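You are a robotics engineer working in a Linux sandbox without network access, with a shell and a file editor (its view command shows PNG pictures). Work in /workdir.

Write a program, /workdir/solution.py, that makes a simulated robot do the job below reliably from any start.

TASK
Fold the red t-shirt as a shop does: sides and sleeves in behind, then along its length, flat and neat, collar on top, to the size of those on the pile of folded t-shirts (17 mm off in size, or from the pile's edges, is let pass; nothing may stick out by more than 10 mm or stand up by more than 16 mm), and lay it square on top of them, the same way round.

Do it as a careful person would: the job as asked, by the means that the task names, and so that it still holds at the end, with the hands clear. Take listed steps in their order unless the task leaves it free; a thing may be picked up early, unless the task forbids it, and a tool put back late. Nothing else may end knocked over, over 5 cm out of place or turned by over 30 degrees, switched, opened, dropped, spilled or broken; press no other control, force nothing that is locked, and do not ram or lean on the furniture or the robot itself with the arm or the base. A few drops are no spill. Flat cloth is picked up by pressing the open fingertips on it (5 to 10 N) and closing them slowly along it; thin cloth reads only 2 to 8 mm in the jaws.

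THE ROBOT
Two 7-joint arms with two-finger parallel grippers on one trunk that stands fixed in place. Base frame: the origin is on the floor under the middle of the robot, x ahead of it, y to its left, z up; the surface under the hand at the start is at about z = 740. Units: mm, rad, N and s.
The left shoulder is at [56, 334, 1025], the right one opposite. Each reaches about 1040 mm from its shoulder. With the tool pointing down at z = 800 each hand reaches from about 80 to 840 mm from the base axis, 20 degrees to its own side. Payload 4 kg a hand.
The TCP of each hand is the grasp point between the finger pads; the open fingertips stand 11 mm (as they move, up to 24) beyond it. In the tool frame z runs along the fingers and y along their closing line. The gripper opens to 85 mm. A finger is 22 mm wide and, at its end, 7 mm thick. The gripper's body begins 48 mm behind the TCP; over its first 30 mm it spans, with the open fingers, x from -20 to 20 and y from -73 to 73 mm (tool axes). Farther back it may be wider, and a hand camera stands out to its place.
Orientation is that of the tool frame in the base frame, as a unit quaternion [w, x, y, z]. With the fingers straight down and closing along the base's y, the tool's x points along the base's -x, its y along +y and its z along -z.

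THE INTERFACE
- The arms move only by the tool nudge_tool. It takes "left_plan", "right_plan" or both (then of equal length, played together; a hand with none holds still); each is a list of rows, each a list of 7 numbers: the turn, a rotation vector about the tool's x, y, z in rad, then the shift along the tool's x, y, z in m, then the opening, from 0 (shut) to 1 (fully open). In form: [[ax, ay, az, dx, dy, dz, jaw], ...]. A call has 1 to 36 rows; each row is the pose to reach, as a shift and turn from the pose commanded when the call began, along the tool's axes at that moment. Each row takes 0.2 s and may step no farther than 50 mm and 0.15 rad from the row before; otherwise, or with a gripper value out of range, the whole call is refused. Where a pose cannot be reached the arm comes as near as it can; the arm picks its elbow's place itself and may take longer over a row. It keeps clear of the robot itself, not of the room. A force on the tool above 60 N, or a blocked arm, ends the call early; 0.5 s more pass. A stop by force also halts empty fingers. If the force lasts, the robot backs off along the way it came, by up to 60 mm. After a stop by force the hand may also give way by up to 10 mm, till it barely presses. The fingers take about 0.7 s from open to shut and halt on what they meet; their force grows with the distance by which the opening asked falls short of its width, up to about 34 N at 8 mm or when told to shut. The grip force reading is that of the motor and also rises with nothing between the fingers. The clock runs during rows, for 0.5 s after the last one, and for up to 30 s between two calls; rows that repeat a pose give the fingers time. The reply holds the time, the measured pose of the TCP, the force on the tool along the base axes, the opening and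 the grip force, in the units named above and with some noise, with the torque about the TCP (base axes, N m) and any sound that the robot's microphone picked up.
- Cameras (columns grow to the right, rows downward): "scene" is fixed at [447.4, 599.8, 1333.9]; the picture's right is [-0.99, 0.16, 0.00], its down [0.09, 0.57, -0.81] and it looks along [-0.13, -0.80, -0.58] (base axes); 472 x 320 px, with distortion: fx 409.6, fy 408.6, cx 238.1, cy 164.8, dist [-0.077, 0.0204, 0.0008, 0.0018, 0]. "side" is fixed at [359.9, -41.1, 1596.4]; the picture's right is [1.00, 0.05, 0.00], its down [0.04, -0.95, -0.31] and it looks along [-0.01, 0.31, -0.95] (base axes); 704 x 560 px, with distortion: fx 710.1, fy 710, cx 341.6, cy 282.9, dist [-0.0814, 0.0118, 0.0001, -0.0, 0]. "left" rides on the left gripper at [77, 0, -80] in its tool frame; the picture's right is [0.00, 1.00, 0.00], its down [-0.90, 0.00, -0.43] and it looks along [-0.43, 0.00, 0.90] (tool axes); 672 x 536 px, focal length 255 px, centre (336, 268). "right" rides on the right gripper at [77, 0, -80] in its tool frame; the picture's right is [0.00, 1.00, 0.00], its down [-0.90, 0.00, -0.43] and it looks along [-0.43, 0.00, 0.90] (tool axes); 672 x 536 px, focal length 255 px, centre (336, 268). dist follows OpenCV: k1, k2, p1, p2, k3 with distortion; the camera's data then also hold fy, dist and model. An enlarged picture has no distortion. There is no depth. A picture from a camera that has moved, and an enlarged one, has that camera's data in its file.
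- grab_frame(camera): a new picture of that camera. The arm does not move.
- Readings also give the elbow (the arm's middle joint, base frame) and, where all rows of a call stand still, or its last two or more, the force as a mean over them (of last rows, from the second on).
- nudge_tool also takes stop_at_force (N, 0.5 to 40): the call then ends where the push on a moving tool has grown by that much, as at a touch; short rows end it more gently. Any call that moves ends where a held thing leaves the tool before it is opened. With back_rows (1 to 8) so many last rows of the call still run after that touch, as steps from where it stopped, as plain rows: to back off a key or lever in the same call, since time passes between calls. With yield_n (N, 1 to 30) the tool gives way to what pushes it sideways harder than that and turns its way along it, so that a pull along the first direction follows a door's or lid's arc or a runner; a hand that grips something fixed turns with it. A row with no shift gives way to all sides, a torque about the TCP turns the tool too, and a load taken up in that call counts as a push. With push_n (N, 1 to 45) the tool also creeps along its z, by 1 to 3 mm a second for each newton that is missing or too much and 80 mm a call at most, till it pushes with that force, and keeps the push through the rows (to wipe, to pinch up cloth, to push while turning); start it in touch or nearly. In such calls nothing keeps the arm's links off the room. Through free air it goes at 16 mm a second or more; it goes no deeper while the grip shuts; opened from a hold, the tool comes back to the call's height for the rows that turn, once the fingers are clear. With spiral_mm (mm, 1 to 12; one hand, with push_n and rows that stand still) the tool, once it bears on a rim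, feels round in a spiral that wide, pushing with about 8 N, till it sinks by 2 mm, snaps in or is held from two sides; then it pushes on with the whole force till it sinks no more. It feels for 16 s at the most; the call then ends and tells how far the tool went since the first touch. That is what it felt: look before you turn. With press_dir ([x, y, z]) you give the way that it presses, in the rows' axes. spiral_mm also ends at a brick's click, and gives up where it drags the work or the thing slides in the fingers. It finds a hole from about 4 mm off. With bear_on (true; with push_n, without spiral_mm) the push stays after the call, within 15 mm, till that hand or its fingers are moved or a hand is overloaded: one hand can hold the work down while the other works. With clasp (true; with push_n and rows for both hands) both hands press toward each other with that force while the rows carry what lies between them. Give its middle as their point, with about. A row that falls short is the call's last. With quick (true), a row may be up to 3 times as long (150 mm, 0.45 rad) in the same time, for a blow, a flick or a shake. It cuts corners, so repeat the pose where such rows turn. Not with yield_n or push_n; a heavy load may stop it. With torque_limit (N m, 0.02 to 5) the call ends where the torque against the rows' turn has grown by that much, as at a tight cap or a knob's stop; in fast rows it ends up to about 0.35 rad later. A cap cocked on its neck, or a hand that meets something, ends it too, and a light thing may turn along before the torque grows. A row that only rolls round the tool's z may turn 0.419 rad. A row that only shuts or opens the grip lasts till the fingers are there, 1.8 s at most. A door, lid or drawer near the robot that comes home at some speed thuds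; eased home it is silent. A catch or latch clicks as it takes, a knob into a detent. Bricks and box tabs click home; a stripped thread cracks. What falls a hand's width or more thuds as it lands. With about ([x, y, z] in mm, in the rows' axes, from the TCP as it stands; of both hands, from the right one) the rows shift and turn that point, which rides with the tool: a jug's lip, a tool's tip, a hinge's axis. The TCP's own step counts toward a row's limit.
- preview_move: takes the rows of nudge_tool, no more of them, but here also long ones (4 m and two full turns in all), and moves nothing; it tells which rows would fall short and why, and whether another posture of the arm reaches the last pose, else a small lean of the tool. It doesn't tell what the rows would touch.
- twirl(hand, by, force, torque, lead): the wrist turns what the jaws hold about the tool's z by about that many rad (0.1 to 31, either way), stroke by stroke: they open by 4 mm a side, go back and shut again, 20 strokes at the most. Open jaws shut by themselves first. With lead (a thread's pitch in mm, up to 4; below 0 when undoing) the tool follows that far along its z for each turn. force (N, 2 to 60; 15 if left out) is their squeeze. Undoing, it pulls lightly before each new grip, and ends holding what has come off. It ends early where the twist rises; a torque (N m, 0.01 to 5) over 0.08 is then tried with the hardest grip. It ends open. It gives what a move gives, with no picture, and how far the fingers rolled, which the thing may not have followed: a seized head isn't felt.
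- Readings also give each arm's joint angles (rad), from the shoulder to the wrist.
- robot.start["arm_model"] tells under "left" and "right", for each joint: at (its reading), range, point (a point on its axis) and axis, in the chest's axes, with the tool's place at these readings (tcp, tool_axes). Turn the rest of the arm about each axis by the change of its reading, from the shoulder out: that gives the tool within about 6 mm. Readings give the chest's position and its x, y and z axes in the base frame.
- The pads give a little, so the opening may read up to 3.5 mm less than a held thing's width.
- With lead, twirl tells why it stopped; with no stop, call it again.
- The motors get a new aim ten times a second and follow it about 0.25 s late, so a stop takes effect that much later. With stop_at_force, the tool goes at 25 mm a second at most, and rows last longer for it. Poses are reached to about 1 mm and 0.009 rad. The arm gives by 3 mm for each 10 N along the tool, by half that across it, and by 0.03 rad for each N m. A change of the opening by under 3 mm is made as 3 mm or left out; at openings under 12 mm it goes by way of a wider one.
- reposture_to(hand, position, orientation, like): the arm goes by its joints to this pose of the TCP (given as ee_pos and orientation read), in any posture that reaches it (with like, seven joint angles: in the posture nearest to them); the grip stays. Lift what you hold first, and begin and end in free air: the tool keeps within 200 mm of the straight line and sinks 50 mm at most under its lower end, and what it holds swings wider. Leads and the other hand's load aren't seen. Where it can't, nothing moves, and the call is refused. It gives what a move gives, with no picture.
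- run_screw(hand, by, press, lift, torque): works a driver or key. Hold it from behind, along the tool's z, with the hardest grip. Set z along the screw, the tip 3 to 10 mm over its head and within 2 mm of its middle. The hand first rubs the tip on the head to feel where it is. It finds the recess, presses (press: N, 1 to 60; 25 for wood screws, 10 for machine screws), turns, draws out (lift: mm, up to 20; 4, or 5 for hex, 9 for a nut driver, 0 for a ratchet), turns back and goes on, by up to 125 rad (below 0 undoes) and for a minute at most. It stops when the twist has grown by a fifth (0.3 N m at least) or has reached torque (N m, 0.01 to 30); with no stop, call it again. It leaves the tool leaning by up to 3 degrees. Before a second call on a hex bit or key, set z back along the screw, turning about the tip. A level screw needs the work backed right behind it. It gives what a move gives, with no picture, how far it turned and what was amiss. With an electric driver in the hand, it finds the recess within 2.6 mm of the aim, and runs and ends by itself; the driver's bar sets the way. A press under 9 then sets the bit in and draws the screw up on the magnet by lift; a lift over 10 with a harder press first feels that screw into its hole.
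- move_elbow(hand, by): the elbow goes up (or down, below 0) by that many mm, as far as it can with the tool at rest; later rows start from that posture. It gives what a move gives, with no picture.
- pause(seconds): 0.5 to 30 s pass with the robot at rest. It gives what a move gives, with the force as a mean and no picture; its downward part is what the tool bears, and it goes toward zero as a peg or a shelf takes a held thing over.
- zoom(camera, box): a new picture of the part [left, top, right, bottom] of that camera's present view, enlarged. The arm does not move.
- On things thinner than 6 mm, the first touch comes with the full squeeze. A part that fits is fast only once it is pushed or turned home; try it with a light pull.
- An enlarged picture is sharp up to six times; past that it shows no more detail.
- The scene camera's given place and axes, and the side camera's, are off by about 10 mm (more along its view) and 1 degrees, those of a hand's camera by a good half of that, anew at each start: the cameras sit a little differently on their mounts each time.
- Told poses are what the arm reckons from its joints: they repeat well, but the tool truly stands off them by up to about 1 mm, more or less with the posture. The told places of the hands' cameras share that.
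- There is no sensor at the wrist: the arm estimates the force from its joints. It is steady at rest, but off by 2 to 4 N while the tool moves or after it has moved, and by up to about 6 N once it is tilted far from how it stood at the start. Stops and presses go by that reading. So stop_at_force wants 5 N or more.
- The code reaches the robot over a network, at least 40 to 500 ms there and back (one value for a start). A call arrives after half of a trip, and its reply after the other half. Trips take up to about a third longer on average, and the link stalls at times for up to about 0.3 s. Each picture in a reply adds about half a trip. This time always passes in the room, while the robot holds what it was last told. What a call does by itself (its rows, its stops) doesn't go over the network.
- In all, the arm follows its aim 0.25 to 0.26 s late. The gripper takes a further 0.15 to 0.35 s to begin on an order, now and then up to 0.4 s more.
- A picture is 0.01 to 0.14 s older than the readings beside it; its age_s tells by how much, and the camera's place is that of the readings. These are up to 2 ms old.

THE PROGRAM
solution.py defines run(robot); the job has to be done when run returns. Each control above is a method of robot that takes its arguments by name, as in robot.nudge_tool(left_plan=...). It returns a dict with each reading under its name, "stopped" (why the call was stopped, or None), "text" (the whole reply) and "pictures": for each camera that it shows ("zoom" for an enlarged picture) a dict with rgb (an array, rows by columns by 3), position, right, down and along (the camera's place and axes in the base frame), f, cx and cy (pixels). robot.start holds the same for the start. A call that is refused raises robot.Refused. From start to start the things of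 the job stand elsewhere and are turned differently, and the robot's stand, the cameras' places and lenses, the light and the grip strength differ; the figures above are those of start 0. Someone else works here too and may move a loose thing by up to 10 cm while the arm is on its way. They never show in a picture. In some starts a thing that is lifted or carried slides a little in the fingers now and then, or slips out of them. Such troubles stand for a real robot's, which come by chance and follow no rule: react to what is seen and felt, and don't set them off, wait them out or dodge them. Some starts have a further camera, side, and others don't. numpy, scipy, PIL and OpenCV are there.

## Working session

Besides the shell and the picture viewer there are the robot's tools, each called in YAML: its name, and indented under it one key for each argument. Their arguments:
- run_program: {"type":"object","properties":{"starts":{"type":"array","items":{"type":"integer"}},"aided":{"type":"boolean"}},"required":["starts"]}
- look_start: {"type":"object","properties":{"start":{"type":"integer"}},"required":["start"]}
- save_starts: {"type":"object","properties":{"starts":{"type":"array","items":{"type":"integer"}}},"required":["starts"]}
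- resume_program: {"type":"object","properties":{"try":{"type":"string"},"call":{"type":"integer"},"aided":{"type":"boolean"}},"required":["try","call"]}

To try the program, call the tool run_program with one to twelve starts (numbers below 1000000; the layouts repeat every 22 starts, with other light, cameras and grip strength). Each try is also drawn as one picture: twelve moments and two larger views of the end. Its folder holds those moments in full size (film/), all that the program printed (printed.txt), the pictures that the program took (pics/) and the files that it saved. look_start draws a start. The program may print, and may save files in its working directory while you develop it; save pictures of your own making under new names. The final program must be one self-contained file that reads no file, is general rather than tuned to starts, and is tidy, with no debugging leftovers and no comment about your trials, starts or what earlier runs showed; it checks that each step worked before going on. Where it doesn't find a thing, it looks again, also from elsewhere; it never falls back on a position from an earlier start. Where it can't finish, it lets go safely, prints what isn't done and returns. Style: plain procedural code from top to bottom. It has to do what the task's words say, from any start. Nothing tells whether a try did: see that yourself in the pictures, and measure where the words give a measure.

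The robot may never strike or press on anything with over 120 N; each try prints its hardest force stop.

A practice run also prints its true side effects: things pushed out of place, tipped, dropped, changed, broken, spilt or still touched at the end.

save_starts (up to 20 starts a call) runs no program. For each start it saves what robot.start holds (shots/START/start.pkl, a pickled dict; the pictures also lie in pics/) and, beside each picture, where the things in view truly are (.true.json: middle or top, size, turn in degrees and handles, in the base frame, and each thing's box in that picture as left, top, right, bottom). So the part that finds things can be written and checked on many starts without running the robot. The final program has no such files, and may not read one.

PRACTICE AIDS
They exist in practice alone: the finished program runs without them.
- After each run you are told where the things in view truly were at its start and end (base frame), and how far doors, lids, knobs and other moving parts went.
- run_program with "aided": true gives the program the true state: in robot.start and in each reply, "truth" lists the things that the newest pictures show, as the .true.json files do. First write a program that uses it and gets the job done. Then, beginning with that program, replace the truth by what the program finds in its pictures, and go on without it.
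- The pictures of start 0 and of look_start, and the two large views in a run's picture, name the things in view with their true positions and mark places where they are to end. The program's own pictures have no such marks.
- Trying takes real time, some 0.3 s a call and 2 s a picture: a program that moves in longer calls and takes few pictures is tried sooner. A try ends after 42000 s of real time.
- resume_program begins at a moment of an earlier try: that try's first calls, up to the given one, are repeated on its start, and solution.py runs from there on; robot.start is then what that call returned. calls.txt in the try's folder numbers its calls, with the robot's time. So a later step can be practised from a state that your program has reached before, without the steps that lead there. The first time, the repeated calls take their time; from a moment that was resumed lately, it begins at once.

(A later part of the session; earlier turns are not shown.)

View /workdir/tmp/m.jpg

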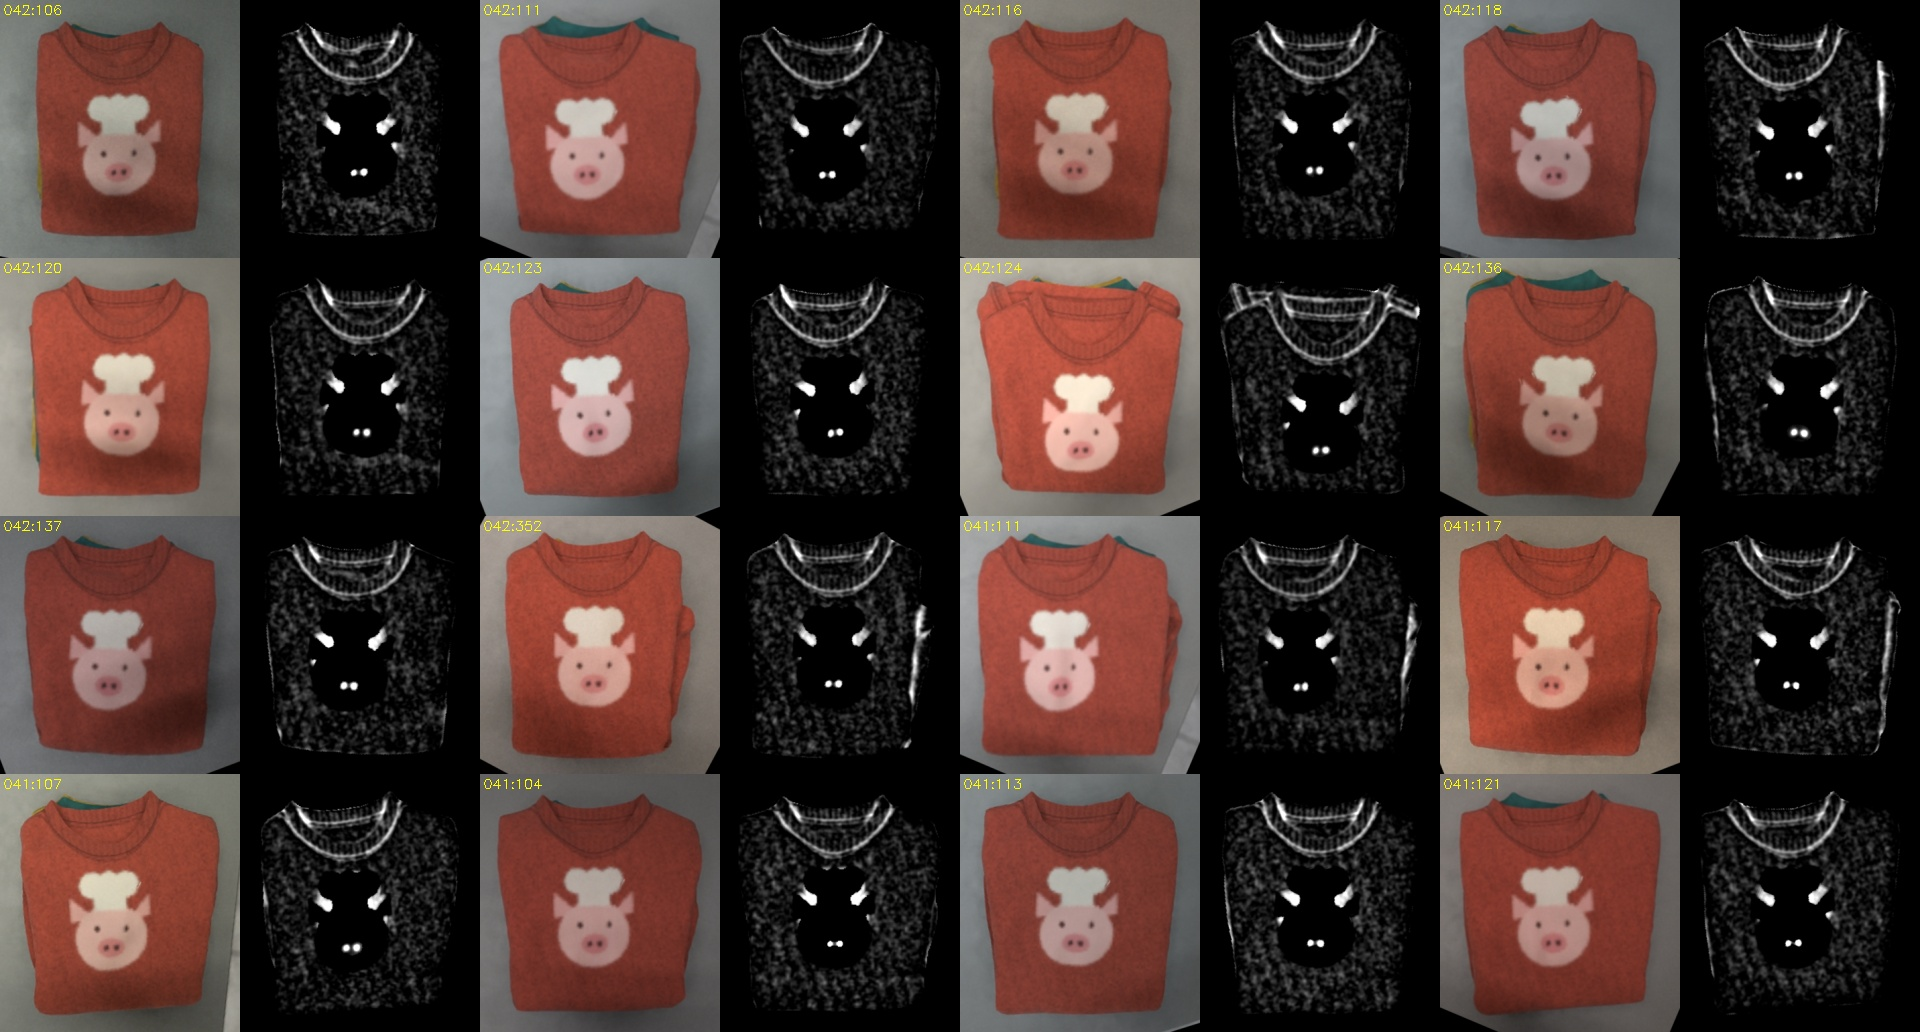

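```bash
cd /workdir && wc -l src/*.py dev/hooks.py && cat src/a_motion.py
```

```text
  269 src/a_motion.py
  115 src/b_vision.py
  142 src/c_shapes.py
   93 src/d_look.py
  298 src/e_cloth.py
  115 src/f_fold.py
  144 src/g_pile.py
   70 dev/hooks.py
 1246 total
"""Spread the red t-shirt out, fold it as a shop does and lay it on the pile."""
import re
from contextlib import suppress
from types import SimpleNamespace

import cv2
import numpy as np
from scipy.optimize import least_squares
from scipy.spatial import cKDTree
from scipy.spatial.transform import Rotation

TABLE_Z = 740.0
HANDS = ("left", "right")
SIDE = {"left": 1, "right": -1}
SHOULDER = {hand: np.array([58.0, 332.0 * SIDE[hand], 1025.0]) for hand in HANDS}
UPPER_ARM, FOREARM = 421.0, 314.0
WRIST_TO_TIP, TCP_TO_TIP = 334.0, 24.0
WRIST_ROLL = 165.0
# Outermost points of a hand, in its tool frame from the fingertips.
HAND_HULL = np.array([[100, 25, -100], [100, -25, -100], [-85, 25, -100], [-85, -25, -100],
                      [0, 68, -65], [0, -68, -65], [0, 0, -340.0]])

# The pile's top, the mean height of its rounded face, and how much wider than it is a shirt looks.
PILE_HEIGHT, PILE_FACE, ROUNDING = 42.0, 35.0, 3.0
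# The flat shirt as (distance down from the neck, distance across from its middle).
SHIRT_LENGTH, BODY_HALF = 433.0, 157.0
HALF_SHIRT = np.array([[14, 0], [11, 28], [0, 52], [12, 60], [36, 125], [100, 249], [186, 199],
                       [174, BODY_HALF], [SHIRT_LENGTH, BODY_HALF]])
FLAT_SHIRT = np.vstack([HALF_SHIRT * [1, -1], HALF_SHIRT[:0:-1]])
SLEEVE_LEVEL, SHOULDER_HOLD = 125.0, 108.0
LAY_ANGLE = -85.0
# How the hands take the hanging packet down onto the pile: (ahead of its middle, over its top).
DESCENT = ((135, 262), (135, 232), (42, 145), (-47, 45), (-92, 14))
ATTEMPTS = 5
UP = FINGERS = (0, 0, 1)
UPRIGHT = ((0, 0), (0, 0))
# Cloth that the bend of a fold and the pinch take up.
FOLD_ALLOWANCE, LENGTH_ALLOWANCE = 16.0, 16.0
# How much wider the folded shirt gets while it hangs.
SPREAD = 22.0

# A way point is [x, y, height of the fingertips over the table, yaw, lean x, lean y, jaw].
XY, HEIGHT, YAW, LEAN, JAW = slice(0, 2), 2, 3, slice(4, 6), 6

world = SimpleNamespace()


class Setback(Exception):
    """A step did not work; the hands let go and the shirt is looked at afresh."""


# ---------------------------------------------------------------- geometry

def unit(vector):
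    return np.asarray(vector, float) / max(np.linalg.norm(vector), 1e-9)


def heading(vector):
    return np.degrees(np.arctan2(vector[1], vector[0]))


def toward(degrees):
    return np.array([np.cos(np.radians(degrees)), np.sin(np.radians(degrees))])


def nearest_turn(degrees, wanted, period):
    return degrees + period * np.round((wanted - degrees) / period)


# ---------------------------------------------------------------- moving the arms

def waypoint(xy, height, yaw=0.0, lean=(0, 0), jaw=0.0):
    return np.array([xy[0], xy[1], height, yaw, lean[0], lean[1], jaw], float)


def changed(point, up=0.0, shift=(0, 0), jaw=None):
    return waypoint(point[XY] + shift, point[HEIGHT] + up, point[YAW], point[LEAN],
                    point[JAW] if jaw is None else jaw)


def parted(hand, point):
    """A way point with the wrist swung to its own side, the more the higher, clear of the other arm."""
    lean = point[LEAN] - (0, SIDE[hand] * min(point[HEIGHT] / 7, 20))
    return waypoint(point[XY], point[HEIGHT], point[YAW], lean, point[JAW])


def tool_rotation(yaw, lean):
    """Fingers down with the camera toward yaw, then swung by |lean| degrees toward lean."""
    swing = Rotation.from_rotvec(np.radians([lean[1], -lean[0], 0]))
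    return swing * Rotation.from_euler("xz", [180, yaw], degrees=True)


def measured_pose(hand):
    w, x, y, z = world.reading[hand + "_orientation"]
    return np.array(world.reading[hand + "_ee_pos"], float), Rotation.from_quat([x, y, z, w])


def attitude(rotation, yaw_near):
    """A tool rotation as its yaw and lean."""
    along = rotation.apply(FINGERS)
    lean = np.degrees(np.arccos(min(1.0, -along[2]))) * unit(along[:2])
    yaw = heading((tool_rotation(0, lean) * tool_rotation(0, (0, 0))).inv().apply(rotation.apply([1, 0, 0])))
    return nearest_turn(yaw, yaw_near, 360), lean


def measured_waypoint(hand, yaw_near, jaw):
    position, rotation = measured_pose(hand)
    tip = position + rotation.apply([0, 0, TCP_TO_TIP])
    return waypoint(tip, tip[2] - TABLE_Z, *attitude(rotation, yaw_near), jaw)


def forearm_to(wrist):
    """The forearm's direction, with the elbow up, to a wrist's place as seen from the shoulder."""
    distance, out = np.linalg.norm(wrist), unit(wrist)
    bend = np.arccos((distance ** 2 + FOREARM ** 2 - UPPER_ARM ** 2) / (2 * distance * FOREARM))
    return out * np.cos(bend) - unit(UP - out * out[2]) * np.sin(bend)


def reachable(hand, tip, along):
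    """Whether the arm brings the fingertips there, pointing that way, with the wrist bent down."""
    wrist = tip - WRIST_TO_TIP * along - SHOULDER[hand]
    if not 285 < np.linalg.norm(wrist) < 720 or np.hypot(*wrist[:2]) < 215:
        return False
    forearm, hinge = forearm_to(wrist), unit(np.cross(UP, wrist))
    return np.cross(forearm, along) @ hinge > 0.17 and forearm @ along > np.cos(np.radians(105))


def tool_pose(hand, point):
    """TCP pose of a way point, changed only as reach, the wall and the last joint's range demand."""
    tip = np.array([*point[XY], TABLE_Z + point[HEIGHT]])
    out = unit(point[XY] - SHOULDER[hand][:2])
    for extra in sorted(range(-50, 86), key=abs):
        rotation = tool_rotation(point[YAW], point[LEAN] + extra * out)
        along = rotation.apply(FINGERS)
        if reachable(hand, tip, along) and tip[0] + rotation.apply(HAND_HULL)[:, 0].max() < world.far - 15:
            forearm = rotation.inv().apply(forearm_to(tip - WRIST_TO_TIP * along - SHOULDER[hand]))
            roll = nearest_turn(heading(forearm), point[YAW] - heading(out), 360)
            ease = Rotation.from_euler("z", roll - np.clip(roll, -WRIST_ROLL, WRIST_ROLL), degrees=True)
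            return tip - TCP_TO_TIP * along, rotation * ease
    raise Setback(f"the {hand} hand can't reach {tip.round()}")


def rows_along(paths, steps):
    """Cut the hands' paths into equally many rows of (position, rotation, jaw)."""
    rows = {hand: [] for hand in paths}
    for leg, step in enumerate(steps):
        count, excess = 0, 2.0
        while excess > 1:
            count = max(count + 1, int(count * excess))
            if count > 90:
                raise Setback("no smooth way there")
            cut = {}
            for hand, path in paths.items():
                points = np.linspace(path[leg - 1] if leg else world.at[hand], path[leg], count + 1)
                cut[hand] = [(*tool_pose(hand, point), point[JAW]) for point in points]
            excess = max(max(np.linalg.norm(b[0] - a[0]) / step, (a[1].inv() * b[1]).magnitude() / 0.13)
                         for poses in cut.values() for a, b in zip(poses, poses[1:]))
        for hand in paths:
            rows[hand] += cut[hand][1:]
    return rows


def plans_from_here(rows):
    """Rows as nudge_tool takes them, led in from where the hands truly are."""
    plans = {}
    for hand, poses in rows.items():
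        position, rotation = measured_pose(hand)
        back = rotation.inv()
        plans[hand] = np.array([[*(back * r).as_rotvec(), *back.apply(p - position) / 1000, jaw]
                                for p, r, jaw in poses])
    lead = int(max(max(np.linalg.norm(plan[0, :3]) / 0.148, np.linalg.norm(plan[0, 3:6]) / 0.049)
                   for plan in plans.values()))
    shares = np.ones((lead, 7))
    shares[:, :6] = np.arange(1, lead + 1)[:, None] / (lead + 1)
    return {hand + "_plan": np.vstack([shares * plan[0], plan])[:36].tolist() for hand, plan in plans.items()}, lead


def move(paths, step=45):
    """Take one hand or both along way points; step is mm a row, one number or one for each leg."""
    paths = {hand: np.atleast_2d(path) for hand, path in paths.items()}
    steps = np.broadcast_to(step, max(map(len, paths.values())))
    rows = rows_along(paths, steps)
    hitches = 0
    while any(rows.values()):
        plans, lead = plans_from_here(rows)
        world.reading = world.robot.nudge_tool(**plans)
        stopped = world.reading["stopped"]
        short = re.search(r"out of reach.*?row (\d+)", world.reading["text"])
        hitches += bool(short)
        if stopped or hitches > 2:
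            for hand, path in paths.items():
                jaw = world.reading[hand + "_gripper_width"] / 85
                world.at[hand] = measured_waypoint(hand, (world.at[hand][YAW] + path[-1][YAW]) / 2,
                                                   min(jaw, 1.0) if jaw > 0.2 else 0.0)
            raise Setback(stopped or "an arm fell short")
        if short:
            raise_elbows()
        done = max(0, (int(short[1]) - 1 if short else 36) - lead)
        rows = {hand: poses[done:] for hand, poses in rows.items()}
    for hand, path in paths.items():
        world.at[hand] = path[-1].copy()


def raise_elbows():
    for hand in HANDS:
        try:
            world.reading = world.robot.move_elbow(hand=hand, by=200)
        except world.robot.Refused:
            continue


def posture_for(hand, point):
    """Joint angles for a way point, with the elbow up and the rolling joints mid-range."""
    position, rotation = tool_pose(hand, point)
    along = rotation.apply(FINGERS)
    wrist = position - (WRIST_TO_TIP - TCP_TO_TIP) * along - SHOULDER[hand]
    distance, bearing = np.linalg.norm(wrist), np.radians(heading(wrist))
    elbow = np.arccos((distance ** 2 - UPPER_ARM ** 2 - FOREARM ** 2) / (2 * UPPER_ARM * FOREARM))
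    shoulder = (np.arccos(wrist[2] / distance)
                - np.arccos((distance ** 2 + UPPER_ARM ** 2 - FOREARM ** 2) / (2 * distance * UPPER_ARM)))
    return np.array([-SIDE[hand] * bearing, shoulder, 0, elbow, 0, np.arccos(along[2]) - shoulder - elbow,
                     SIDE[hand] * (bearing - np.radians(point[YAW]))])


def pose_of(hand, joints):
    """The TCP's pose at these joint angles."""
    model = world.robot.start["arm_model"][hand]
    position, rotation = np.array(model["tcp"]), Rotation.from_matrix(np.transpose(model["tool_axes"]))
    for joint in reversed(range(7)):
        turn = Rotation.from_rotvec(np.multiply(model["axis"][joint], joints[joint] - model["at"][joint]))
        position, rotation = model["point"][joint] + turn.apply(position - model["point"][joint]), turn * rotation
    return position + world.robot.start["chest position"], rotation


def take_posture(hand, joints, like):
    """Go to the pose of these joint angles, in the posture nearest to `like`."""
    position, rotation = pose_of(hand, joints)
    world.reading = world.robot.reposture_to(hand=hand, position=position.tolist(), like=like.tolist(),
                                             orientation=np.roll(rotation.as_quat(), 1).tolist())
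    world.at[hand] = measured_waypoint(hand, 0, world.at[hand][JAW])


def untwist(hand):
    """Park an arm in its working posture; in stages where the tool would swing too wide at one go."""
    goal = posture_for(hand, parked(hand))
    try:
        take_posture(hand, goal, goal)
    except world.robot.Refused:
        world.log("staged", hand, world.reading[hand + "_joint angles"])
        take_posture(hand, goal, np.array(world.reading[hand + "_joint angles"]))
        for joints in np.linspace(world.reading[hand + "_joint angles"], goal, 5)[1:]:
            take_posture(hand, joints, joints)


def is_twisted(hand):
    joints = world.reading[hand + "_joint angles"]
    return abs(joints[2]) + abs(joints[4]) > 1.0 or joints[5] < 0


def risen(hand):
    """The way point over a hand's present one at which it is clear of all that lies on the table."""
    point = world.at[hand]
    return point if point[HEIGHT] >= 130 else parted(hand, changed(point, 130 - point[HEIGHT]))


def parked(hand):
    return waypoint((400, 380 * SIDE[hand]), 260, jaw=world.at[hand][JAW])
```

```bash
cd /workdir && cat src/f_fold.py src/g_pile.py dev/hooks.py
```

```text
# ---------------------------------------------------------------- folding

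def fold_over(travels, way, end_heights, end_leans):
    """Swing the pinched edge over in an arc, each hand by its travel, its fingers trailing at the end."""
    paths = {}
    for hand, travel, height, end_lean in zip(HANDS, travels, end_heights, end_leans):
        start = world.at[hand]
        paths[hand] = [waypoint(start[XY] + travel * (1 - np.cos(np.pi * share)) / 2 * way,
                                start[HEIGHT] + 0.36 * travel * np.sin(np.pi * share) + height * share,
                                start[YAW], start[LEAN] - end_lean * share ** 0.5 * way)
                       for share in (*np.linspace(0, 1, 13)[1:], 1)]
    carry(paths)


def fold_side(shirt, sign, creases, beneath):
    """Fold a side with its sleeve onto the back.

    creases: how far out the fold lies at sleeve and hem; beneath: how much lies where the sleeve comes down."""
    inward = -sign * shirt.axes[1]
    levels = {"left": SLEEVE_LEVEL, "right": reach_at(shirt.local, 0, 1, sign * (BODY_HALF - 20)) - 20}
    spots, travels = {}, []
    for hand, crease in zip(HANDS, creases):
        out = reach_at(shirt.local, 1, sign, levels[hand], 3) - 11
        yaw = nearest_turn(shirt.angle, -90 * SIDE[hand], 180)
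        spots[hand] = waypoint(shirt.origin + np.array([levels[hand], sign * out]) @ shirt.axes, 0, yaw, jaw=0.37)
        travels.append(2 * (out - crease - FOLD_ALLOWANCE))
    pinch(spots, dict.fromkeys(HANDS, inward))
    fold_over(travels, inward, (12 + beneath, 12), (35, 35))
    release({"left": [*inward, 0.25 + beneath / 50], "right": [*inward, 1.0]})


def find_strip(before):
    """The shirt with both sides folded in, placed by its middle line."""
    strip = find_shirt(world.place, 260, 8)
    local = (strip.outline - before.origin) @ before.axes.T
    levels = np.arange(50, 391, 20)
    sides = np.array([[reach_at(local, 1, sign, level) for level in levels] for sign in (1, -1)])
    world.log("sides", sides[:, ::2].round(), sides.sum(0)[::2].round())
    if abs(sides.sum(0) + SPREAD - world.pile.size[1]).max() > 28:
        raise Setback("the sides aren't folded to the pile's width")
    slope, offset = np.polyfit(levels, (sides[0] - sides[1]) / 2, 1)
    strip.origin, strip.angle = before.origin + offset * before.axes[1], before.angle + np.degrees(slope)
    strip.axes = frame(strip.angle)
    strip.local = (strip.outline - strip.origin) @ strip.axes.T
    return strip


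def fold_sides(shirt):
    """Fold both sides in, the second to the pile's width from the first; gives the strip."""
    widths = np.full(2, world.pile.size[1] - SPREAD)
    fold_side(shirt, 1, widths / 2 - 1, 0)
    shirt = flat_pose(find_shirt(world.place, 280, 6), shirt.angle + np.arange(-12, 13, 3))
    first = np.array([reach_at(shirt.local, 1, 1, level) for level in (SLEEVE_LEVEL, SHIRT_LENGTH - 30)])
    world.log("first", first)
    if abs(first - widths / 2).max() > 25:
        raise Setback("the first side isn't folded straight")
    fold_side(shirt, -1, widths - first, 14)
    strip = find_strip(shirt)
    pat(strip.origin + [[110, 45], [110, 0], [110, -45], [150, -30], [150, 30]] @ strip.axes, strip.angle + 90, 0)
    return find_strip(strip)


def find_packet(middle, collar_near, base=0.0):
    shirt = find_shirt(middle, 180, base + 16)
    packet = folded_shape(shirt.outline - ROUNDING * inward_normals(shirt.outline, 4), collar_near)
    packet.printed, packet.pile_showing = shirt.printed, shirt.pile_showing
    return packet


def fault_of(packet, leeway):
    """What is amiss with the folded shirt's own shape, or None."""
    if packet.printed < 2500:
        return "its front isn't on top"
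    if abs(packet.size - world.pile.size).max() > leeway:
        return f"it measures {packet.size.round()} mm, the pile {world.pile.size.round()}"
    for axis, sign in ((1, 1), (1, -1), (0, -1)):
        edge = np.median([reach_at(packet.local, axis, sign, at) for at in range(-70, 71, 10)])
        if packet.size[axis] / 2 - edge > 10:
            return "a part of it sticks out"
    return None


def pat(spots, yaw, base):
    """Press the folded shirt down with the right hand's fingertips at each of these spots."""
    path = []
    for xy in spots:
        low = waypoint(xy, base + 5, yaw, jaw=0.3)
        path += [changed(low, 44), changed(low, 10), low, changed(low, 20), changed(low, 44)]
    move({"right": changed(path[0], 60)})
    move({"right": path})


def pinch_end(outline, axes, gather):
    """Pinch all layers at the two corners of the end that the first axis points to."""
    local = outline @ axes.T
    level = local[:, 0].max() - 35
    outs = [sign * (reach_at(local, 1, sign, level) - 17) for sign in (1, -1)]
    spots = np.array([[reach_at(local, 0, 1, out, 4) - 13, out] for out in outs]) @ axes
    pinch_edge(*spots, -axes[0], -2, [(-7, 6)] * 2, gather)


def fold_length(strip):
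    """Fold the hem up over the sleeves; gives the packet, which still lies face down."""
    way, collar = strip.axes[0], strip.local[:, 0].min()
    pinch_end(strip.outline, strip.axes, 4)
    levels = np.array([(world.at[hand][XY] - strip.origin) @ way for hand in HANDS]) - collar
    travels = 2 * (levels - world.pile.size[0]) - LENGTH_ALLOWANCE
    fold_over(travels, -way, (22, 22), (25, 0))
    release(dict.fromkeys(HANDS, [*-way, 0.4]))
    packet = find_packet(strip.origin + 115 * way, heading(-way))
    if abs(packet.size - world.pile.size).max() > 22:
        world.log("FAULT", "the hem isn't folded up to the pile's size")
    return packet


# ---------------------------------------------------------------- laying it on the pile

def descent_onto(middle, span=150):
    """The hands' way down onto a pile lying there, slanted as little as the left one's reach allows, or None."""
    across, path = world.pile.angle + 90, []
    slants = sorted(((ahead, inward) for ahead in range(9, 58, 3) for inward in range(6, 67, 3)),
                    key=lambda slant: np.hypot(slant[0] / 2, slant[1]))
    for ahead, height in DESCENT:
        xy = middle + ahead * world.pile.axes[0]
        tip = np.array([*(xy + (span / 2 - 5) * toward(across)), TABLE_Z + PILE_HEIGHT + height])
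        slant = next((slant for slant in slants
                      if reachable("left", tip, slanted("left", across, slant, 0).apply(FINGERS))), None)
        if slant is None:
            return None
        path.append((xy, PILE_HEIGHT + height + max(slant) / 10, across, span, [slant, (slant[0], 6)]))
    return path


def slide_pile(middle, shift):
    """Slide the pile sideways, the open right hand against its lowest shirt."""
    sign = np.sign(shift @ world.pile.axes[1])
    inward = sign * world.pile.axes[1]
    touch = waypoint(middle - (world.pile.size[1] / 2 + 5) * shift / max(shift @ inward, 0.85 * np.linalg.norm(shift)),
                     -2, world.pile.angle - 90 * sign, 25 * inward, 1.0)
    before, there = changed(touch, shift=-30 * inward), changed(touch, shift=shift)
    move({"right": [changed(before, 130), before, touch, there, changed(there, 20, -30 * inward)]},
         [45, 20, 10, 12, 20])


def carry_packet(packet):
    """Hang the packet up by its fold, and lay it on the pile on its other face, the collar trailing."""
    pile = world.pile
    pinch_end(packet.outline, -packet.axes, 7)
    middle, across, span = held_pair()
    descent = descent_onto(pile.middle, span)
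    if descent is None:
        raise Setback("the pile lies out of the left hand's reach")
    world.log("slants", [d[4][0] for d in descent])
    start, height, final, *_ = descent[0]
    aside = np.array([middle[0], middle[1] - 80])
    path = [abreast(xy, height - below, across + (final - across) * share, span, [(0, 6)] * 2)
            for xy, below, share in ((middle, 190, 0), ((middle + aside) / 2, 110, 0.1), (aside, 40, 0.3), (aside, 0, 0.6))]
    path = [{hand: parted(hand, point) for hand, point in pair.items()} for pair in path]
    carry(both(path + [abreast(*stage) for stage in 3 * descent[:1] + descent]), 30)
    release({hand: -measured_pose(hand)[1].apply(FINGERS) - [*pile.axes[0], 0] for hand in HANDS}, 0.35)


def bump_on(packet):
    """The spot where the packet on the pile stands up from the rest of its top, or None."""
    pictures = []
    for aside in (70, -70):
        move({"right": viewpoint(packet.middle + (-40, aside), 330, 0, 15)})
        pictures.append(close_up(packet.middle, 160, PILE_HEIGHT + 20))
    heights, corner = relief(pictures, packet.middle, 150, PILE_HEIGHT - 10)
    inner = cv2.fillPoly(np.zeros_like(heights), [(packet.outline - corner).astype(np.int32)], 1)
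    heights = cv2.erode(heights * inner, np.ones((13, 13), np.uint8))
    world.log("relief", np.count_nonzero(heights), np.median(heights[heights > 0]) - 10, int(heights.max()) - 10)
    if np.count_nonzero(heights) < 5000 or heights.max() - np.median(heights[heights > 0]) < 13:
        return None
    return corner + cv2.minMaxLoc(cv2.blur(heights, (15, 15)))[3]


def settle():
    """Pat the packet flat on the pile; gives what is still amiss with it, or None."""
    pile = world.pile
    packet = find_packet(pile.middle, pile.angle, PILE_HEIGHT)
    if abs(packet.size - pile.size).max() > 35 or np.linalg.norm(packet.middle - pile.middle) > 30:
        return "it came apart on the way to the pile"
    grid = [[ahead, out * (-1) ** row] for row, ahead in enumerate((0, 40, 75, -45, -90)) for out in (-66, 0, 66)]
    spots = packet.middle + grid @ packet.axes
    for _ in range(3):
        pat(spots, packet.angle, PILE_HEIGHT)
        packet = find_packet(pile.middle, pile.angle, PILE_HEIGHT)
        bump = bump_on(packet)
        if bump is None:
            break
        spots = bump + np.outer((0, -22, 22), packet.axes[0])
    else:
        return "a part of it stands up"
    edges = (packet.outline - pile.middle) @ pile.axes.T
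    if abs(np.array([-edges.min(0), edges.max(0)]) - pile.size / 2).max() > 14 or packet.pile_showing:
        return "it doesn't lie square on the pile"
    return fault_of(packet, 15)


def lay_on_pile(packet):
    """Lay the packet on the pile, sliding that nearer first if both hands can't reach it."""
    find_pile(world.pile.middle)
    pile = world.pile
    if descent_onto(pile.middle) is None:
        way = toward(pile.angle + 90 + np.clip(15 - pile.angle, -22, 22))
        shift = way * next((far for far in range(60, 400, 20) if descent_onto(pile.middle + (far - 50) * way)), 400)
        world.pile_home = pile.middle if world.pile_home is None else world.pile_home
        slide_pile(pile.middle, shift)
        find_pile(pile.middle + shift)
    carry_packet(find_packet(packet.middle, packet.angle))


def slide_pile_home():
    """Slide the pile back to where it was found; it is seen by whichever shirt shows more."""
    def top_in(*view):
        tops = filter(None, (pile_in(*view), red_shirt(*view, PILE_HEIGHT)))
        return max(tops, key=lambda top: cv2.contourArea(top.outline.astype(np.float32)), default=None)

    middle = world.pile.middle
    for _ in range(3):
        slide_pile(middle, world.pile_home - middle)
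        middle = find(top_in, world.pile_home, 180, PILE_HEIGHT, "the pile").outline.mean(0)
        if np.linalg.norm(middle - world.pile_home) < 35:
            return
    raise Setback("the pile isn't back in its place")


# ---------------------------------------------------------------- the job

def fold_and_stack():
    """Try the whole job a few times over; gives what was amiss the last time, or None."""
    for _ in range(ATTEMPTS):
        try:
            lay_on_pile(fold_length(fold_sides(spread_out())))
            fault = settle()
        except (Setback, world.robot.Refused) as setback:
            fault = str(setback)
            let_go()
        if fault is None:
            break
        print("Not right yet:", fault)
    return fault


def run(robot):
    world.robot, world.reading = robot, robot.start
    world.at = {hand: measured_waypoint(hand, 0, 1.0) for hand in HANDS}
    world.correction, world.far, world.left, world.pile_home = np.zeros(6), np.inf, np.inf, None
    try:
        survey()
        fault = fold_and_stack()
        print(f"Not done: the red shirt isn't folded on the pile as it should be: {fault}" if fault
              else "The red shirt lies folded on the pile.")
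        if world.pile_home is not None:
            slide_pile_home()
    except (Setback, robot.Refused) as setback:
        print("Not done:", setback)
    stand_back(HANDS)


# ================================================================ dev hooks
import time as _time, sys as _sys, traceback as _tb, pickle as _pk
np.set_printoptions(precision=1, suppress=True, linewidth=200)
_T0=_time.time()
def _log(*a): print('[%s %.0fs r%.0f]'%(getattr(world,'calls',0),world.reading['time_s'],_time.time()-_T0),*[round(x,1) if isinstance(x,float) else (x.round(1).tolist() if isinstance(x,np.ndarray) else x) for x in a])
world.log=_log
class _Spy:
    def __init__(s,r): s._r=r; s.start=r.start; s.Refused=r.Refused; world.calls=0; s.saved={}
    def __getattr__(s,n):
        def f(**k):
            r=getattr(s._r,n)(**k); world.calls+=1
            if n=='nudge_tool':
                ex=[l[:200] for l in r['text'].split('\n') if not l.strip().startswith(('left_','right_','chest','time_s','stops so far','left joints','right joints'))]
                if ex: _log('  NOTE',ex,r['left_ee_pos'],r['right_ee_pos'],np.array(r['left_joint angles']),np.array(r['right_joint angles']))
                F=max(np.linalg.norm(r[h+'_ft_force']) for h in HANDS)
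                if F>20: _log('  FORCE',r['left_ft_force'],r['right_ft_force'])
            if n=='zoom':
                s.saved[world.calls]={k:v for k,v in vars(world).items() if k not in('robot','reading','log','peek')}; s.saved[world.calls]['at']=dict(world.at)
                _pk.dump(s.saved,open('world.pkl','wb'))
                for t in r.get('truth',[]):
                    if 'red' in t['name'] and hasattr(world,'place'): _log('  truth',np.array(t['own_corners']).astype(int).tolist(),t['neck'],'open',t['lies_open'],'top',t['top_z'],'corners',np.array(t['corners']).astype(int)[:,:2].tolist())
            return r
        return f
def _wrap(name,after=None):
    g=globals()[name]
    def f(*a,**k):
        if after is None: _log(name)
        r=g(*a,**k)
        if after: _log(' ',name,*after(r,*a))
        return r
    globals()[name]=f
for _n in 'draw_out spread_by_tip lay_by_hem lay_by_shoulders turn_over fold_length lay_on_pile fetch slide_pile'.split(): _wrap(_n)
_wrap('pinch',lambda r,sp,*a:[(h[0],sp[h][:2].round().tolist(),world.reading[h+'_gripper_width'],world.reading[h+'_ft_force'][2]) for h in sp])
_wrap('camera_correction',lambda r,*a:[world.dbg[0],np.round(world.dbg[1:],2).tolist()])
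_wrap('find_pile',lambda r,*a:[world.pile.middle,float(world.pile.angle),world.pile.size,world.place,float(world.near),float(world.far),float(world.left)])
_wrap('edges_in_place',lambda r,s:[*map(bool,r),'area',s.area,'print',s.printed,s.origin,float(s.angle),[int(reach_at(s.local,1,g,SLEEVE_LEVEL)) for g in(1,-1)]])
_PILES=[[531.0, -301.0, 25.0], [638.0, -524.0, 21.0], [587.0, -322.0, -2.0], [441.0, -292.0, -18.0], [576.0, -537.0, 27.0], [540.0, -384.0, -24.0], [529.0, -536.0, 14.0], [638.0, -275.0, -24.0], [386.0, -342.0, 17.0], [580.0, -483.0, -20.0], [449.0, -464.0, 1.0], [676.0, -420.0, 22.0], [465.0, -430.0, 32.0], [545.0, -408.0, -23.0], [497.0, -727.0, -25.0], [611.0, -383.0, 22.0], [664.0, -405.0, -2.0], [537.0, -431.0, -7.0], [636.0, -457.0, 11.0], [566.0, -488.0, 7.0], [526.0, -443.0, -16.0], [572.0, -369.0, 9.0]]
def _fp(r,*a):
    o=[r.middle,float(r.angle),r.size,'w',[int(reach_at(r.local,1,1,t)+reach_at(r.local,1,-1,t)) for t in(-95,0,80)]]
    if len(a)>2 and a[2]:
        P=_PILES[world.layout]; l=(r.outline-P[:2])@frame(P[2]).T; o+=['vs true pile',l.min(0),l.max(0),float(r.angle-P[2])]
    return o
_wrap('find_packet',_fp)
def _sv(r):
    world.layout=int(np.argmin(np.linalg.norm(np.array(_PILES)[:,:2]-world.pile.middle,axis=1))); world.variant=0
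    P=_PILES[world.layout]; return ['layout',world.layout,'variant',world.variant,'err',world.pile.middle-P[:2],float(world.pile.angle-P[2])]
_wrap('survey',_sv)
_pinch=pinch
def pinch(spots,*a):
    try: _pinch(spots,*a)
    except Setback: _log('  pinch failed',{h:s.round().tolist() for h,s in spots.items()}); raise
def _peek(half=190,drop=60):
    c=world.robot.start['pictures'].get('scene') or world.robot.grab_frame(camera='scene')['pictures']['scene']; p=(np.array(world.reading['left_ee_pos'])+world.reading['right_ee_pos'])/2-[0,0,drop]-c['position']
    d=p@c['along']; u=np.array([p@c['right'],p@c['down']])*c['f']/d+[c['cx'],c['cy']]; r=half*c['f']/d
    try: world.robot.zoom(camera='scene',box=np.clip(np.r_[u-r,u+r],0,list(c['rgb'].shape[1::-1])*2).astype(int).tolist())
    except Exception as e: print('peek',e)
world.peek=_peek
ATTEMPTS=1
_next=next_step
def next_step(shirt,done):
    r=_next(shirt,done)
    if r and len(done)>8 and ATTEMPTS==1: raise RuntimeError('dev cut')
    return r
_run=run
def run(robot):
    try: _run(_Spy(robot))
    except Exception: _tb.print_exc(file=_sys.stdout)
    print("\n"*3000)
```

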